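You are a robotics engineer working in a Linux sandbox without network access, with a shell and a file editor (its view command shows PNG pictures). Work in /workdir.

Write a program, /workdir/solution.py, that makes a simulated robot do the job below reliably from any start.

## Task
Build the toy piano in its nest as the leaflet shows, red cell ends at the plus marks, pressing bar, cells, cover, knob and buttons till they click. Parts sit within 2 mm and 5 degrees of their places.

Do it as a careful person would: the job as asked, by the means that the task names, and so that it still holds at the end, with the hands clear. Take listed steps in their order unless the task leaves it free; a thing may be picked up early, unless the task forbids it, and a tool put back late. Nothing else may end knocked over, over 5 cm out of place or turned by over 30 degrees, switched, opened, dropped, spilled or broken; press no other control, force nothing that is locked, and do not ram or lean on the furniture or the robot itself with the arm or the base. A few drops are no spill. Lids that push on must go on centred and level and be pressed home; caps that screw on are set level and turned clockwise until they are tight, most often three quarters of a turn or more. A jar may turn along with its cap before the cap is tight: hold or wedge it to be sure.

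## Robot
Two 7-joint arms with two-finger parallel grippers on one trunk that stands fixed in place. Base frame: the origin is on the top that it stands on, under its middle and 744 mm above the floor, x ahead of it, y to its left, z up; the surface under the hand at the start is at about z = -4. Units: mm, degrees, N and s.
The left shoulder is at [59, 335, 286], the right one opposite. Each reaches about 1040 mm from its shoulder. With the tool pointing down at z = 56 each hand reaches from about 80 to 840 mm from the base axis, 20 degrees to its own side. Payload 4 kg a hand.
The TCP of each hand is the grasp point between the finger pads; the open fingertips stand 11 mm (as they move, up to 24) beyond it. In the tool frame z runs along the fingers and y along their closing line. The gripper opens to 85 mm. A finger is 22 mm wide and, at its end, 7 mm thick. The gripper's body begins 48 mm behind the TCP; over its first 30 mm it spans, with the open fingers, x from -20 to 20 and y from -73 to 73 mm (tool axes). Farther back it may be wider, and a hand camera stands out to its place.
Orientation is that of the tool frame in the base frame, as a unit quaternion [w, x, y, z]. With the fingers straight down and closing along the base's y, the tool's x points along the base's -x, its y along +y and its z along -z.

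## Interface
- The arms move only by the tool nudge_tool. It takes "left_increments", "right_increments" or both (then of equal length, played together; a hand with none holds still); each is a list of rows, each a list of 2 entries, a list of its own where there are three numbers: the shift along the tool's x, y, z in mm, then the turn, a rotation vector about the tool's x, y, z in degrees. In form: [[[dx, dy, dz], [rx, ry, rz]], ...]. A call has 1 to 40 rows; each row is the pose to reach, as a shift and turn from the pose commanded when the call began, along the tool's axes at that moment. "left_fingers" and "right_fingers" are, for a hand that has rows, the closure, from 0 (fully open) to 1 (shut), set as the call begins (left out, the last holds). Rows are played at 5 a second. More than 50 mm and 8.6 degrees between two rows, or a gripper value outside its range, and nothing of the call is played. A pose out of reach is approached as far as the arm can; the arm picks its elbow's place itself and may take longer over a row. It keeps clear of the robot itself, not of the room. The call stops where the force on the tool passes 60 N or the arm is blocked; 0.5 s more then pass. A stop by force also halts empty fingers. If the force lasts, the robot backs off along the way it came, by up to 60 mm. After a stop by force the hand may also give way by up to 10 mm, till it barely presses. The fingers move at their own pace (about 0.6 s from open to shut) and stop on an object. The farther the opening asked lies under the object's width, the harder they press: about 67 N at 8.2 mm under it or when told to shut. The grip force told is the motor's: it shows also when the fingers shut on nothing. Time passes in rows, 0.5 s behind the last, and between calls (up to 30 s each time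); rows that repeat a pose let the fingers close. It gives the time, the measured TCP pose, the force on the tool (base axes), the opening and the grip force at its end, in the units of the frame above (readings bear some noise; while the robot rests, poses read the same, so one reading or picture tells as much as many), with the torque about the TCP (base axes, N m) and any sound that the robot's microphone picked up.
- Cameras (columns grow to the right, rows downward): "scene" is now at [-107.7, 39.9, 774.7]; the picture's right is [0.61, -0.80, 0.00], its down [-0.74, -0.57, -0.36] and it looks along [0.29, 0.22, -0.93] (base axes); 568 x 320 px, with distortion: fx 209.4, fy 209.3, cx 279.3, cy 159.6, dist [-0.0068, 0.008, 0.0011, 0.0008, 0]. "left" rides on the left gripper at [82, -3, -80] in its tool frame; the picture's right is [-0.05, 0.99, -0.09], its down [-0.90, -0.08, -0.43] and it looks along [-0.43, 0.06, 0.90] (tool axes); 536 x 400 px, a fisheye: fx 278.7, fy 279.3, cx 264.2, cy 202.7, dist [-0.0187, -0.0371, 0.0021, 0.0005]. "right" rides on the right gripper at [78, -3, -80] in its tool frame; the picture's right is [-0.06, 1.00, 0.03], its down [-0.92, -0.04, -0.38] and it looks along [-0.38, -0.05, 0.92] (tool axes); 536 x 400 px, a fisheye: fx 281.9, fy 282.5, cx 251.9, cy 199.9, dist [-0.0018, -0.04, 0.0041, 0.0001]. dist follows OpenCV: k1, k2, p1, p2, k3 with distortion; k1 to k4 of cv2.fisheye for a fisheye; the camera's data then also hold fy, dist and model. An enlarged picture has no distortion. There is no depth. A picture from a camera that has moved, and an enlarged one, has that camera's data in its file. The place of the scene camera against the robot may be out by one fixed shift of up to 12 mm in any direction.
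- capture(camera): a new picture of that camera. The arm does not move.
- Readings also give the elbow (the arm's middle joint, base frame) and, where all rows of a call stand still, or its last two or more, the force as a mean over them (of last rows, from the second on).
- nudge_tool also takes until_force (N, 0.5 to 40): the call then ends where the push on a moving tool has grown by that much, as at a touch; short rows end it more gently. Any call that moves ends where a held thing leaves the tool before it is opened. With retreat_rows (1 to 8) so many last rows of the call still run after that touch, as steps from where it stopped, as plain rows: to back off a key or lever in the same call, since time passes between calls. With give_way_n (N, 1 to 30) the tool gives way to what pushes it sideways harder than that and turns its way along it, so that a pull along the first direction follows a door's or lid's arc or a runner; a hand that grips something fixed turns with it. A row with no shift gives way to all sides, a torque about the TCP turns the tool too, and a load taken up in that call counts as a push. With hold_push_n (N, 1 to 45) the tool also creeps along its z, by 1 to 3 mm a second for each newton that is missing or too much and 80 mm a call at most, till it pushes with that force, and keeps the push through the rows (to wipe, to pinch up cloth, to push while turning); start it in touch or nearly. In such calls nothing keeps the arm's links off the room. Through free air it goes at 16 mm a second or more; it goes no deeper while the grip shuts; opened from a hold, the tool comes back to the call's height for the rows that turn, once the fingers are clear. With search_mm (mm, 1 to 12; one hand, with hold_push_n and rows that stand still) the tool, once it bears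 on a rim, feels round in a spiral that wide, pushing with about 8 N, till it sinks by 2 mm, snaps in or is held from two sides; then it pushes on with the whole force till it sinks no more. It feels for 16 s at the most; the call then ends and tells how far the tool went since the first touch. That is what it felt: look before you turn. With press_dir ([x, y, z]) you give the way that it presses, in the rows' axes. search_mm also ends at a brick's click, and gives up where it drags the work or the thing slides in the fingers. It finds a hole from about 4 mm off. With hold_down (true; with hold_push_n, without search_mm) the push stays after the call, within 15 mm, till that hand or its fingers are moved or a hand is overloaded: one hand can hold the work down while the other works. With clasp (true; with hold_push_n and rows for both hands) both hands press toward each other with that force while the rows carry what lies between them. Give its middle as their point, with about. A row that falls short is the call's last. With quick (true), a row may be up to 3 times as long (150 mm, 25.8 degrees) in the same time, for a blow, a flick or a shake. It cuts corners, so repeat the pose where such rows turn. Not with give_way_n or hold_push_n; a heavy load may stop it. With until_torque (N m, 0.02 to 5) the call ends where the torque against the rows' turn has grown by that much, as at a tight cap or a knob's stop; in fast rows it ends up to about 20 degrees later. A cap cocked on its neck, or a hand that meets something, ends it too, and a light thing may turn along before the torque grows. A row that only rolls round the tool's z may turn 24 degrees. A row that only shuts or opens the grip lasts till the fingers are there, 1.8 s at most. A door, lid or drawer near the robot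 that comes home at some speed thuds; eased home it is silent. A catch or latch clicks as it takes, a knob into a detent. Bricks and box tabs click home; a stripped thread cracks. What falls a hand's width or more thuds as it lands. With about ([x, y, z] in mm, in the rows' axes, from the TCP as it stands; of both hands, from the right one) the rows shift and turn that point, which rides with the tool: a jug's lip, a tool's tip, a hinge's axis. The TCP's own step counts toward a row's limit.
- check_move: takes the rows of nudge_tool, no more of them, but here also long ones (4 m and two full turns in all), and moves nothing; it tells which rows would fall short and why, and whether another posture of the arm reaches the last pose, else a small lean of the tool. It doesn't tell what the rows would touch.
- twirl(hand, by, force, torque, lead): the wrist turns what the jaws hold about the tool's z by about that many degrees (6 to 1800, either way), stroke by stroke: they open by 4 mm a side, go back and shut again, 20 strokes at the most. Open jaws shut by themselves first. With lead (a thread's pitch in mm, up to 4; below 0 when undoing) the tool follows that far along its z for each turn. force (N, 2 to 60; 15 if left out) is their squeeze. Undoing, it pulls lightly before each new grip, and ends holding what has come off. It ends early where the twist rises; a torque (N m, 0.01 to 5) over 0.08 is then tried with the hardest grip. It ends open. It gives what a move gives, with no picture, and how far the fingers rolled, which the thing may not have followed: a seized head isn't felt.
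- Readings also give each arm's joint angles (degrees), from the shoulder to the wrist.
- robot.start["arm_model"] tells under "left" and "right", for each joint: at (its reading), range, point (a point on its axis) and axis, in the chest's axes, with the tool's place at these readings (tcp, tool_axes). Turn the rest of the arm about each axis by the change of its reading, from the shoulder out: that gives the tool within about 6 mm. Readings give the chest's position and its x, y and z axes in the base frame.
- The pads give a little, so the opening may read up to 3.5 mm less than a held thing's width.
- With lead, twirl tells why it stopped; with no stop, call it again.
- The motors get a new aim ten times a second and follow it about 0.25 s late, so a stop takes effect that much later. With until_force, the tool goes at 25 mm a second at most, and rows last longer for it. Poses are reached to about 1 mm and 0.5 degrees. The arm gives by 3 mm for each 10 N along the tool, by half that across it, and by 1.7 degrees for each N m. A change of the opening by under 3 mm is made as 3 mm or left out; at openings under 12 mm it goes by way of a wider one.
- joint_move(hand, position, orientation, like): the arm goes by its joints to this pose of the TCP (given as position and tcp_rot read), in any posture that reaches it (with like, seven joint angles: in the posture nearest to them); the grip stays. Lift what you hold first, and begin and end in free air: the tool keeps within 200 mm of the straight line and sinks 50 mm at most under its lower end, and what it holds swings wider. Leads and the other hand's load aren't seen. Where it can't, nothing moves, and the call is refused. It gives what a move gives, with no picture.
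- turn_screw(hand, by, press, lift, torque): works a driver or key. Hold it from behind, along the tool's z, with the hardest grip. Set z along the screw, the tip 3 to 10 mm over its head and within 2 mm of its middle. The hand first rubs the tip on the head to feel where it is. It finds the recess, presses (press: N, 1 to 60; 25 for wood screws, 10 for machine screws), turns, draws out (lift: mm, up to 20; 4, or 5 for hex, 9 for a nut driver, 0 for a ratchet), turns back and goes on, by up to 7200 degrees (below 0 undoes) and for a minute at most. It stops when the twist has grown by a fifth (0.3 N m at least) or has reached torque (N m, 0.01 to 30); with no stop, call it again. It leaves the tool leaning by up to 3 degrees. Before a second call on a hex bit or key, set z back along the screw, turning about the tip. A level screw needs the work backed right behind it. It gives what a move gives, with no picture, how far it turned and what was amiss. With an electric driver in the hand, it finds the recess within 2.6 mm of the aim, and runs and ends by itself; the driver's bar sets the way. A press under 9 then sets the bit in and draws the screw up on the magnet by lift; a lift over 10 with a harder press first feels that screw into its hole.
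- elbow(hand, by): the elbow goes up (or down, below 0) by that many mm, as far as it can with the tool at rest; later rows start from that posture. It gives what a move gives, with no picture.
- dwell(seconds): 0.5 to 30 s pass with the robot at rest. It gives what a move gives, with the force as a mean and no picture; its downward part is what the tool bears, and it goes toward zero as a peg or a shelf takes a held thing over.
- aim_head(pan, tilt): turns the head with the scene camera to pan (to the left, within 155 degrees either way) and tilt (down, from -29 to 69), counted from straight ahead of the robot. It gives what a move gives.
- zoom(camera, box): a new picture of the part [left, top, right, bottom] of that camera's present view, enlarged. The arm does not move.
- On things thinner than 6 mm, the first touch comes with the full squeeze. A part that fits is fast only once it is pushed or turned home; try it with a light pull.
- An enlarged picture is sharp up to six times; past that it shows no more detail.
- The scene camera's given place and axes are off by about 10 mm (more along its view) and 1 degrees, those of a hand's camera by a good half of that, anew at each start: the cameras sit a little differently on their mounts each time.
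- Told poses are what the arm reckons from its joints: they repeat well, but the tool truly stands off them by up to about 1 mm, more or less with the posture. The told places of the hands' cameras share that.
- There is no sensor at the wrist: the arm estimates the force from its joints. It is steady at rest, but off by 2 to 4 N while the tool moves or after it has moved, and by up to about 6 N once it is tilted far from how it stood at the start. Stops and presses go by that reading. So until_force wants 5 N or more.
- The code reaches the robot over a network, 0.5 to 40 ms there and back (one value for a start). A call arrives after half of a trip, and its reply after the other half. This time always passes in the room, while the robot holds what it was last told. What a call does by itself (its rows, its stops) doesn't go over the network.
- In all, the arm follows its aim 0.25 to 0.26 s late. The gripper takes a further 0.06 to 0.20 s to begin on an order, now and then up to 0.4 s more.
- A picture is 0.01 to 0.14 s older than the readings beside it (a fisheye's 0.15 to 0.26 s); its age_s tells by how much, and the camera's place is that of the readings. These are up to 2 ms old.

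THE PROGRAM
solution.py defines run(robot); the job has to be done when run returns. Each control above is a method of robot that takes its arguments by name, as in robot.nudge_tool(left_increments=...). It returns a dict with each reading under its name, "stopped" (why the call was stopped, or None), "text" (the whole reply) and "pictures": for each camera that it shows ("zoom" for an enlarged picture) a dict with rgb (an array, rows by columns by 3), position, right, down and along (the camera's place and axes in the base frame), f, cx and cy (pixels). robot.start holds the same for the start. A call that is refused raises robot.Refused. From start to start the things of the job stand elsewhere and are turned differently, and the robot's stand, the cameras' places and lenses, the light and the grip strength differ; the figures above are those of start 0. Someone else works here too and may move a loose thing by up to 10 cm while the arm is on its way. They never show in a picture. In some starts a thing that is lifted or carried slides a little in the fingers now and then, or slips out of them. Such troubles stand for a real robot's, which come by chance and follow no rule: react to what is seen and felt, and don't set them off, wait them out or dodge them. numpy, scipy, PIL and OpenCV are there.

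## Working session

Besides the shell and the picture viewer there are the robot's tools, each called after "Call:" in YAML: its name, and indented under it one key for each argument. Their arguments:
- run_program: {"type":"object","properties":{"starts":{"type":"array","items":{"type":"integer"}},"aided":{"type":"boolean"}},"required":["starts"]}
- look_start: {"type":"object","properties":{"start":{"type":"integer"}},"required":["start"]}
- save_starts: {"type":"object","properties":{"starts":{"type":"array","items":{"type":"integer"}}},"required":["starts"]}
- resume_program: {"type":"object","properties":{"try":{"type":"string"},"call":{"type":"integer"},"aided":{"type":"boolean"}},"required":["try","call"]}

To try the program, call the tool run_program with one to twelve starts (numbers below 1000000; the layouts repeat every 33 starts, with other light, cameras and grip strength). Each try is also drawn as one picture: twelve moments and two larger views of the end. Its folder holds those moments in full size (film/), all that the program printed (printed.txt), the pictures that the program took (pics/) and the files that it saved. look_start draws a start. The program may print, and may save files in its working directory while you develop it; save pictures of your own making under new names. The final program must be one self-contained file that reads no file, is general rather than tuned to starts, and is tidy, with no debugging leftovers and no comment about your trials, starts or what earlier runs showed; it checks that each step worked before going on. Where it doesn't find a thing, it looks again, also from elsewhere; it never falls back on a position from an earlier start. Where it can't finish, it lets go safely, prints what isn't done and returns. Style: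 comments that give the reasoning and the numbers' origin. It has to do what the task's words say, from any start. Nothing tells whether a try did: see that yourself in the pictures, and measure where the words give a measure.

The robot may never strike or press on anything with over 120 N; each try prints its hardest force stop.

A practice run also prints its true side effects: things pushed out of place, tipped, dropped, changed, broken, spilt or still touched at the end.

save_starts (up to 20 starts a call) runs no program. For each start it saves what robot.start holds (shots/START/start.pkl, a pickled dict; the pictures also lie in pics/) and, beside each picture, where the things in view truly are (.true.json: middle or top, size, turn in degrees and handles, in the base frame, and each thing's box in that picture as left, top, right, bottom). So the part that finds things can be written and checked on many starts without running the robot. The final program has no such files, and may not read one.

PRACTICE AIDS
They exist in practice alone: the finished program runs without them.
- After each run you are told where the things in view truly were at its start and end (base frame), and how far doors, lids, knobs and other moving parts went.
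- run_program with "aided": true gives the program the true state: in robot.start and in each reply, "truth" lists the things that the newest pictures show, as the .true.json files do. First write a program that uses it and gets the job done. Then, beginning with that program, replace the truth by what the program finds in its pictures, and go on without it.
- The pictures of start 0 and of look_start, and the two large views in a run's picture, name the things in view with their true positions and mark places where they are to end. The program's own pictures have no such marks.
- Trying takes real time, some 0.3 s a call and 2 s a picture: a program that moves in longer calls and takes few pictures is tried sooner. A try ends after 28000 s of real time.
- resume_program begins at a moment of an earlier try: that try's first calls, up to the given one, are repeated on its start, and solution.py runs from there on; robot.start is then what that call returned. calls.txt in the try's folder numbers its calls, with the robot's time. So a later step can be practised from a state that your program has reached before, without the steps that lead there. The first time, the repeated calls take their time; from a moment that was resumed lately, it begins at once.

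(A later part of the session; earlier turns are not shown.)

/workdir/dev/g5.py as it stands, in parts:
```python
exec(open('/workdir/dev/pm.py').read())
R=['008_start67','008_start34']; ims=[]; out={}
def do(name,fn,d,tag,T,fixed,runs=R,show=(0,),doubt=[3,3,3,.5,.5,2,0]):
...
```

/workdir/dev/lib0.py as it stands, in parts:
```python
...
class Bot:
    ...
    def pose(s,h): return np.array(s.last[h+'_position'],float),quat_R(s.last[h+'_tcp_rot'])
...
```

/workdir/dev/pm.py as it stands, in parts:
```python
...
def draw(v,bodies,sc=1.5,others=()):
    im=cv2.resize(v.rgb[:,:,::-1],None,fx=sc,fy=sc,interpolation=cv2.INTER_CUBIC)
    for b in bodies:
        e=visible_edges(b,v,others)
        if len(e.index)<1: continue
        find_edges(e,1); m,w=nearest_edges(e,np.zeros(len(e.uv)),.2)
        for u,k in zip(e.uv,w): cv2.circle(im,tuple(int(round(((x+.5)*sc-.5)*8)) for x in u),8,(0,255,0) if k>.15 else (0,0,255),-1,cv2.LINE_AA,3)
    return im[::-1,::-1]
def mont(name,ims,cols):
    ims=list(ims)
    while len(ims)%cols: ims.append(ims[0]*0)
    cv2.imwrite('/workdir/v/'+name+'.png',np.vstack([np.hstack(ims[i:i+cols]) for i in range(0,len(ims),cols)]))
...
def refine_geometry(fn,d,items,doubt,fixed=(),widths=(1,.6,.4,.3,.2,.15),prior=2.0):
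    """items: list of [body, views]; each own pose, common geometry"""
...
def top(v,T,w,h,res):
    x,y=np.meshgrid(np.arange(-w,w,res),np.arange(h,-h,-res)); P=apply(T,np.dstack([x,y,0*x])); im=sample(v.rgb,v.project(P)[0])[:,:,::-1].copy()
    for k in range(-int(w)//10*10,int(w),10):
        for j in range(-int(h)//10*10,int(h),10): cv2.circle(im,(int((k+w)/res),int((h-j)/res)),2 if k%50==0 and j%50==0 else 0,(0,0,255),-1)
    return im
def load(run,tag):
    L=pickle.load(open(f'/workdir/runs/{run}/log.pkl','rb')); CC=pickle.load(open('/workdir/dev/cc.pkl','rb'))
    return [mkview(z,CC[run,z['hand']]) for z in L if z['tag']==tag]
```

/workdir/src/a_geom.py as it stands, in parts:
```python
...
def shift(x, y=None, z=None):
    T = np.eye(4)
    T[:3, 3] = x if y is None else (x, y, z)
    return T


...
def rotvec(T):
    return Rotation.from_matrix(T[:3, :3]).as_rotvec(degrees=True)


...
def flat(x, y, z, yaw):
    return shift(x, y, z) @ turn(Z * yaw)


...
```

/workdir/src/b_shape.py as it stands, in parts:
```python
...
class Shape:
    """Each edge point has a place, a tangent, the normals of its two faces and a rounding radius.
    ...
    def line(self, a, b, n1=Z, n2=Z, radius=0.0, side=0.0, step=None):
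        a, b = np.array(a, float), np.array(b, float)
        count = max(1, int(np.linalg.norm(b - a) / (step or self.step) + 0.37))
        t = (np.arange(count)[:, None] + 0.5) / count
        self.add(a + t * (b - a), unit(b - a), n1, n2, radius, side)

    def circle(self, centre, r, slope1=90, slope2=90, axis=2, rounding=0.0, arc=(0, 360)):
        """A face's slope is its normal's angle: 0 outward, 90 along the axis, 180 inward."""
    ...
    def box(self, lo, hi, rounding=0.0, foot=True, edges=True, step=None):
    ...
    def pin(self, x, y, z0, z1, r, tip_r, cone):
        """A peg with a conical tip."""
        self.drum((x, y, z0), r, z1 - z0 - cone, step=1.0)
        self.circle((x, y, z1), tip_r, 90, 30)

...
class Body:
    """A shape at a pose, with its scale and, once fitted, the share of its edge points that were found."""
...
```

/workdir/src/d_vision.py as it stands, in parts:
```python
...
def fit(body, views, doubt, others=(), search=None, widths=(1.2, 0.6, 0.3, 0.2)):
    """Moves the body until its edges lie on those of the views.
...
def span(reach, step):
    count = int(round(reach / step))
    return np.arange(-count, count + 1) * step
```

View /workdir/v/a.png

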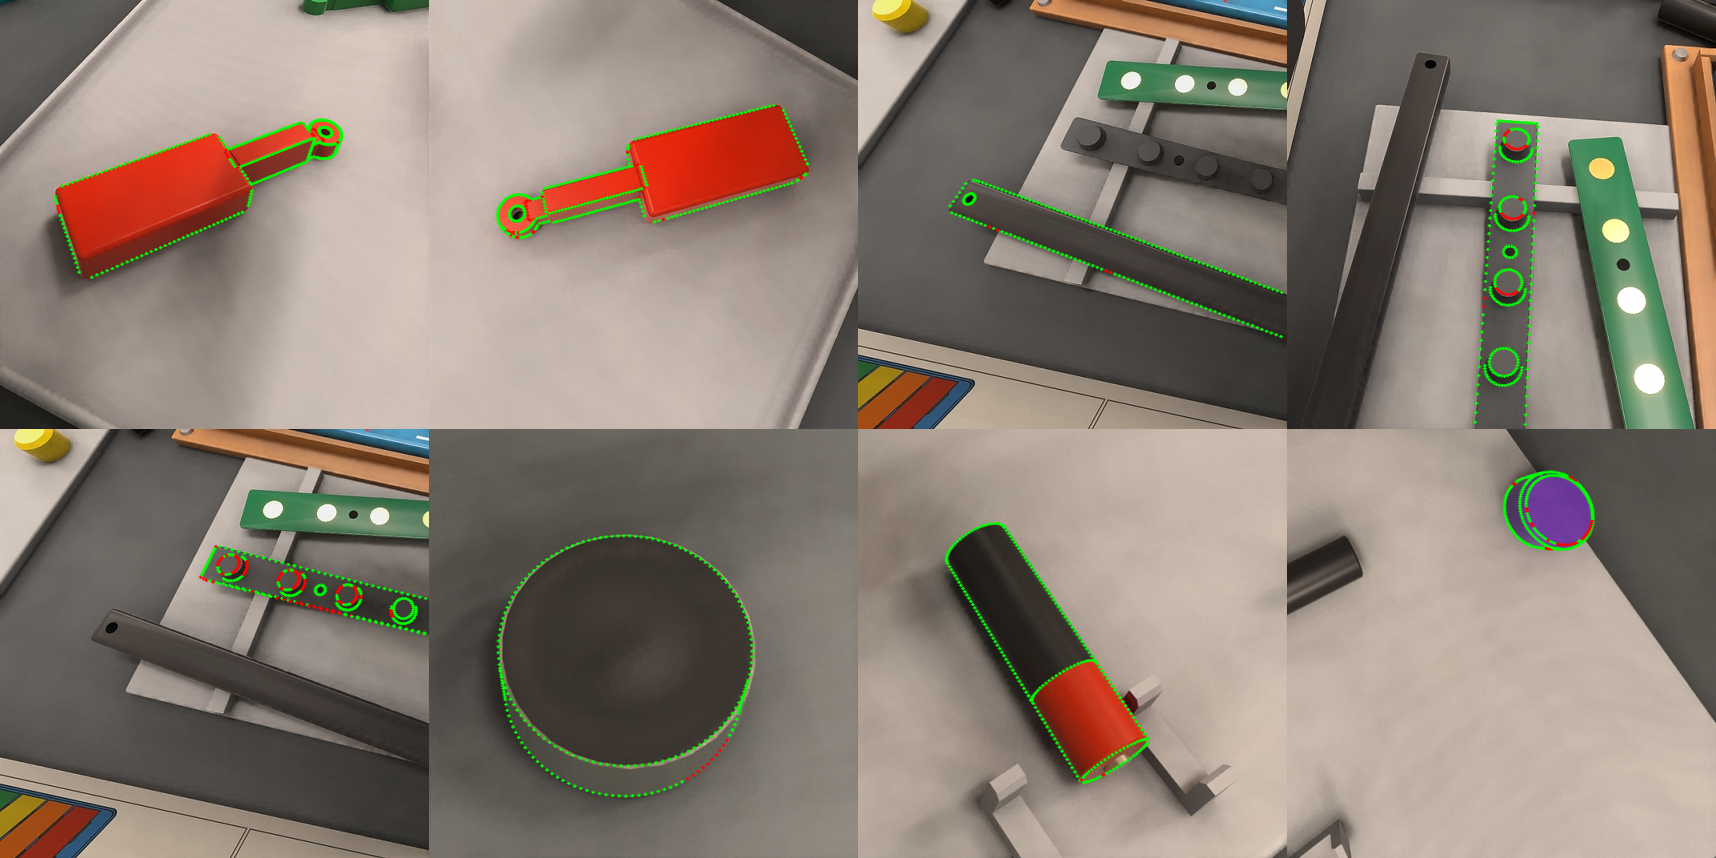

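View /workdir/v/b.png

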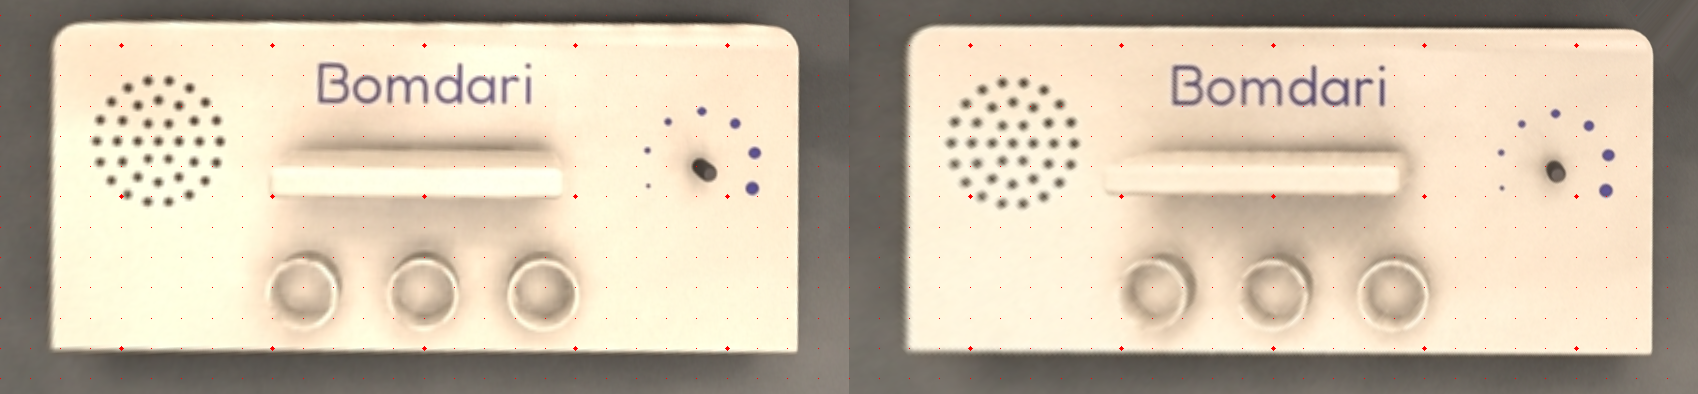

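```bash
cd /workdir && cat >> dev/pm.py <<'E'
COVER=dict(l=128,y0=-56,y1=56,h=22,r=1.5,cr=8,gx=-92,gy=16,g1=7,g2=14,g3=21,gr=1.7,hl=45,hy=8,hw=5,hh=25,hr=2,sp=40,sy=-34,so=12,si=10,sh=6,kx=96,ky=8,kr=3,kh=12,kt=2,ar=19,a0=200,da=-36.67,d0=1,dd=.25)
def cover(d):
    p=NS(**d); s=Shape(1.2)
    s.box((-p.l,p.y0,-p.h),(p.l,p.y1,0),p.r,edges=False)
    s.line((-p.l,p.y0,0),(p.l,p.y0,0),Z,-Y,step=4)
    for z,n,r in((0,Z,p.r),(-p.h,-Z,0)):
        s.line((10-p.l,p.y1,z),(p.l-10,p.y1,z),n,Y,r,step=4)
        for g in(-1,1): s.line((g*p.l,p.y0,z),(g*p.l,p.y1-10,z),n,X*g,r,step=4)
    for r,n in((0,1),(p.g1,6),(p.g2,12),(p.g3,18)):
        for a in np.arange(n)*2*np.pi/n: s.circle((p.gx+r*np.cos(a),p.gy+r*np.sin(a),0),p.gr)
    for i in range(7):
        a=np.radians(p.a0+i*p.da); s.circle((p.kx+p.ar*np.cos(a),p.ky+p.ar*np.sin(a),0),p.d0+i*p.dd)
    s.box((-p.hl,p.hy-p.hw,-3),(p.hl,p.hy+p.hw,p.hh),p.hr,foot=False,step=2)
    for i in(-1,0,1): s.circle((i*p.sp,p.sy,p.sh),p.so,90,0); s.circle((i*p.sp,p.sy,p.sh),p.si,90,180)
    s.pin(p.kx,p.ky,0,p.kh,p.kr,p.kt,2); s.circle((p.kx,p.ky,0),p.kr,-90,0)
    return s
E
cat > dev/g6.py <<'E'
exec(open('/workdir/dev/pm.py').read())
items=[]
for r in ['008_start67','008_start34']:
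    vs=load(r,'cover'); b=fit(Body(cover(COVER),flat(248,-384,19,-86)),vs,[3,3,3,0,0,2,0],search=[span(3,.75),span(3,.75),span(4,1),0,0,span(1,.5),0]); items.append([b,vs])
d=refine_geometry(cover,COVER,items,[3,3,3,.5,.5,2,0],fixed=['y0'],widths=(2,1.5,1.2,.8,.5,.3,.2,.15)); print([(b.pose[:3,3],rotvec(b.pose)) for b,_ in items])
pickle.dump(d,open('dev/cover.pkl','wb'))
mont('a',[draw(items[0][1][i],[items[0][0]],1) for i in(10,11,4)],3)
E
time python3 dev/g6.py
```

```text
inl 0.8784023117076808
{'l': 128.11, 'y0': -56.0, 'y1': 54.93, 'h': 21.09, 'r': 2.38, 'cr': 8.0, 'gx': -91.08, 'gy': 14.85, 'g1': 6.95, 'g2': 14.01, 'g3': 20.92, 'gr': 1.61, 'hl': 43.37, 'hy': 8.23, 'hw': 3.77, 'hh': 22.12, 'hr': -2.11, 'sp': 40.2, 'sy': -34.15, 'so': 11.13, 'si': 11.11, 'sh': 4.34, 'kx': 93.72, 'ky': 6.82, 'kr': 2.9, 'kh': 11.09, 'kt': 0.09, 'ar': 19.02, 'a0': 199.92, 'da': -37.0, 'd0': 0.78, 'dd': 0.24}
[(array([ 249.35, -383.64,   20.  ]), array([  0.05,   0.13, -86.23])), (array([ 249.03, -382.87,   21.92]), array([ -0.18,   0.25, -86.48]))]
real	0m7.036s
user	0m12.079s
sys	0m0.192s
```

View /workdir/v/a.png

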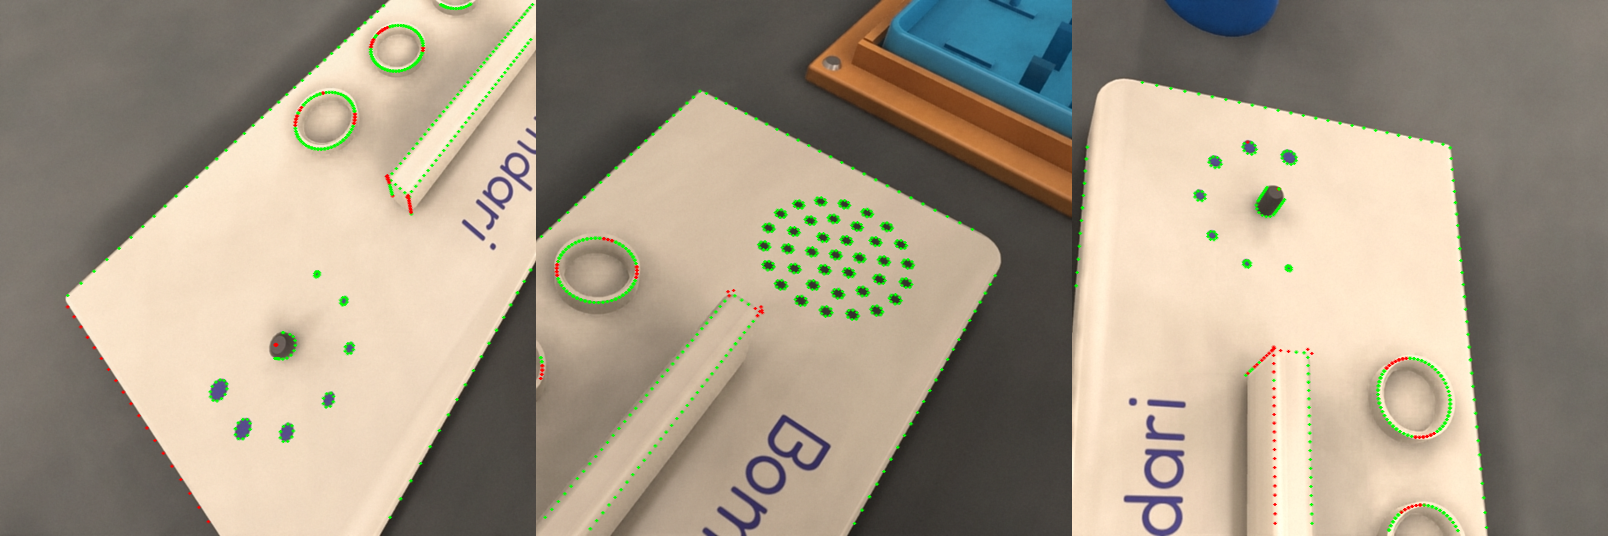

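```bash
cd /workdir && python3 - <<'E'
s=open('dev/pm.py').read()
s=s.replace("s.box((-p.hl,p.hy-p.hw,-3),(p.hl,p.hy+p.hw,p.hh)","s.box((p.hx-p.hl,p.hy-p.hw,-3),(p.hx+p.hl,p.hy+p.hw,p.hh)").replace("(i*p.sp,p.sy,p.sh)","(p.sx+i*p.sp,p.sy,p.sh)").replace("s.pin(p.kx,p.ky,0,p.kh,p.kr,p.kt,2); s.circle((p.kx,p.ky,0)","s.pin(p.qx,p.qy,0,p.kh,p.kr,p.kt,2); s.circle((p.qx,p.qy,0)").replace("s.line((-p.l,p.y0,0),(p.l,p.y0,0),Z,-Y,step=4)","s.line((-p.l,p.y0,0),(p.l,p.y0,0),Z,-Y,p.fr,step=4)")
open('dev/pm.py','w').write(s)
E
cat > dev/g6.py <<'E'
exec(open('/workdir/dev/pm.py').read())
d=pickle.load(open('dev/cover.pkl','rb')); d.update(l=128,y0=-56,y1=56,h=23,r=4,fr=0.1,gx=-90,gy=16,kx=95,ky=8,qx=95,qy=8,hx=0,hl=45,hy=8,hw=5,hh=24,hr=2,sx=0,sp=40,sy=-33,so=11.7,si=10,sh=5,kt=2,kh=10)
vs=load('008_start67','cover'); b=fit(Body(cover(d),flat(248.2,-382.6,20,-86.2)),vs,[3,3,3,0,0,2,0]); items=[[b,vs]]
d=refine_geometry(cover,d,items,[3,3,3,.5,.5,2,0],fixed=['y0','hr','hh'],widths=(1,.8,.5,.3,.2,.15)); print([(b.pose[:3,3],rotvec(b.pose)) for b,_ in items])
pickle.dump(d,open('dev/cover2.pkl','wb')); b=items[0][0]
def en(im): return np.clip((im.astype(float)-np.percentile(im,3))*255/(np.percentile(im,99.5)-np.percentile(im,3)),0,255).astype(np.uint8)
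mont('a',[draw(vs[i],[b],1) for i in(1,13,8)],3)
mont('b',[en(top(vs[i],b.pose@shift(0,8,24),55,15,.2)) for i in(0,3,6,9,12,2)],3)
cv2.imwrite('v/a.png',np.vstack([cv2.imread('v/a.png'),cv2.imread('v/b.png')[:,:1608]]))
E
time python3 dev/g6.py
```

```text
inl 0.8342651036970243
{'l': 127.2, 'y0': -56.0, 'y1': 55.64, 'h': 23.0, 'r': -1.4, 'cr': 8.0, 'gx': -90.0, 'gy': 16.0, 'g1': 6.95, 'g2': 14.01, 'g3': 20.92, 'gr': 1.61, 'hl': 44.21, 'hy': 8.89, 'hw': 4.49, 'hh': 24.0, 'hr': 2.0, 'sp': 39.89, 'sy': -33.1, 'so': 11.81, 'si': 10.24, 'sh': 7.48, 'kx': 95.0, 'ky': 8.0, 'kr': 2.88, 'kh': 10.03, 'kt': 1.98, 'ar': 19.02, 'a0': 199.92, 'da': -37.0, 'd0': 0.78, 'dd': 0.24, 'fr': 0.1, 'qx': 93.75, 'qy': 7.72, 'hx': -0.33, 'sx': -0.04}
[(array([ 248.55, -383.51,   18.83]), array([  0.04,   0.01, -86.21]))]
real	0m3.372s
user	0m5.514s
sys	0m0.120s
```

View /workdir/v/a.png

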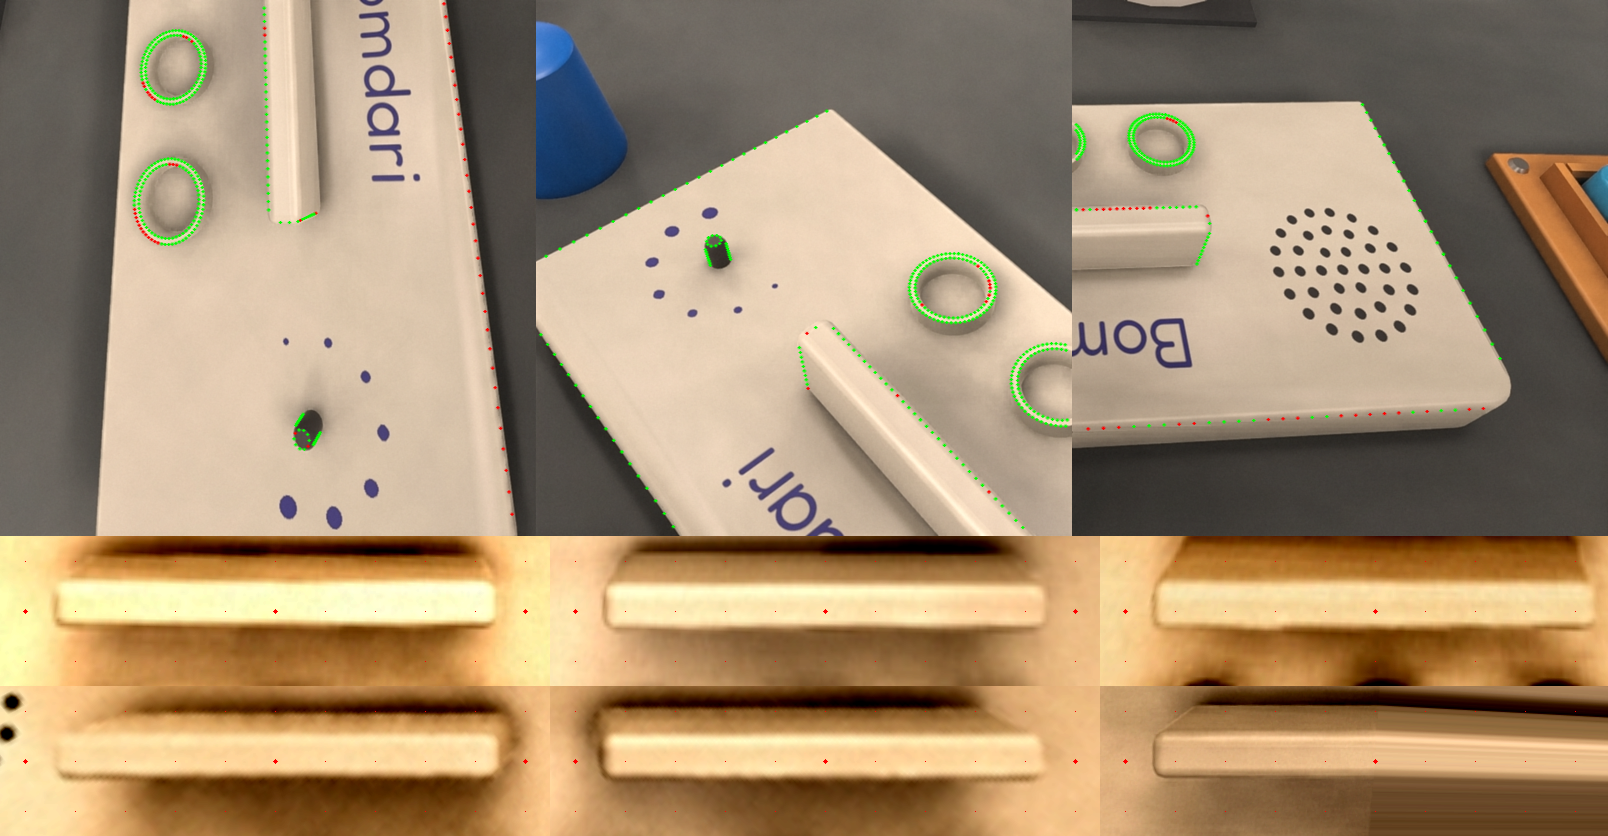

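```bash
cd /workdir && cat > dev/g6.py <<'E'
exec(open('/workdir/dev/pm.py').read())
d=pickle.load(open('dev/cover.pkl','rb')); d.update(l=127.3,y0=-55.5,y1=56,h=23,r=0,fr=0,gx=-90.8,gy=16,kx=94,ky=8,qx=94,qy=8,hx=0,hl=45,hy=9.5,hw=5,hh=24,hr=2,sx=0,sp=40,sy=-33,so=11.8,si=10.2,sh=6.2,kt=2,kh=9)
vs=load('008_start67','cover'); b=fit(Body(cover(d),flat(248.2,-383.5,20,-86.2)),vs,[3,3,3,0,0,2,0]); items=[[b,vs[i:i+3]] for i in range(0,15,3)]
vs=load('008_start34','cover'); b=fit(Body(cover(d),flat(248,-382.6,21.9,-86.4)),vs,[3,3,3,0,0,2,0]); items+=[[b,vs[i:i+3]] for i in range(0,15,3)]
d=refine_geometry(cover,d,items,[1,1,1,.5,.5,2,0],fixed=['gy','hr','r','fr','kx','ky'][1:],widths=(.6,.6,.4,.3,.2,.15,.15,.15)); print([(b.pose[:3,3]) for b,_ in items])
pickle.dump(d,open('dev/cover2.pkl','wb'))
mont('a',[draw(items[i][1][j],[items[i][0]],1) for i,j in((0,1),(4,1),(2,2))],3)
E
time python3 dev/g6.py
```

```text
inl 0.9173025562762305
{'l': 127.37, 'y0': -55.01, 'y1': 56.18, 'h': 21.49, 'r': 0.0, 'cr': 8.0, 'gx': -91.19, 'gy': 16.04, 'g1': 6.97, 'g2': 14.05, 'g3': 20.98, 'gr': 1.65, 'hl': 44.82, 'hy': 9.32, 'hw': 4.23, 'hh': 24.05, 'hr': 2.0, 'sp': 40.05, 'sy': -32.99, 'so': 11.84, 'si': 10.34, 'sh': 5.97, 'kx': 94.0, 'ky': 8.0, 'kr': 2.9, 'kh': 8.95, 'kt': 1.96, 'ar': 19.04, 'a0': 199.9, 'da': -37.0, 'd0': 0.78, 'dd': 0.25, 'fr': 0.0, 'qx': 93.95, 'qy': 8.11, 'hx': -0.16, 'sx': -0.07}
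[array([ 248.39, -383.28,   19.52]), array([ 248.06, -383.83,   19.6 ]), array([ 247.82, -383.41,   19.54]), array([ 248.1 , -383.36,   19.72]), array([ 247.96, -383.78,   19.63]), array([ 247.92, -382.71,   21.34]), array([ 247.5 , -383.05,   21.77]), array([ 247.9 , -382.61,   21.74]), array([ 248.46, -383.23,   22.12]), array([ 247.33, -382.82,   21.55])]
real	0m6.052s
user	0m10.669s
sys	0m0.200s
```

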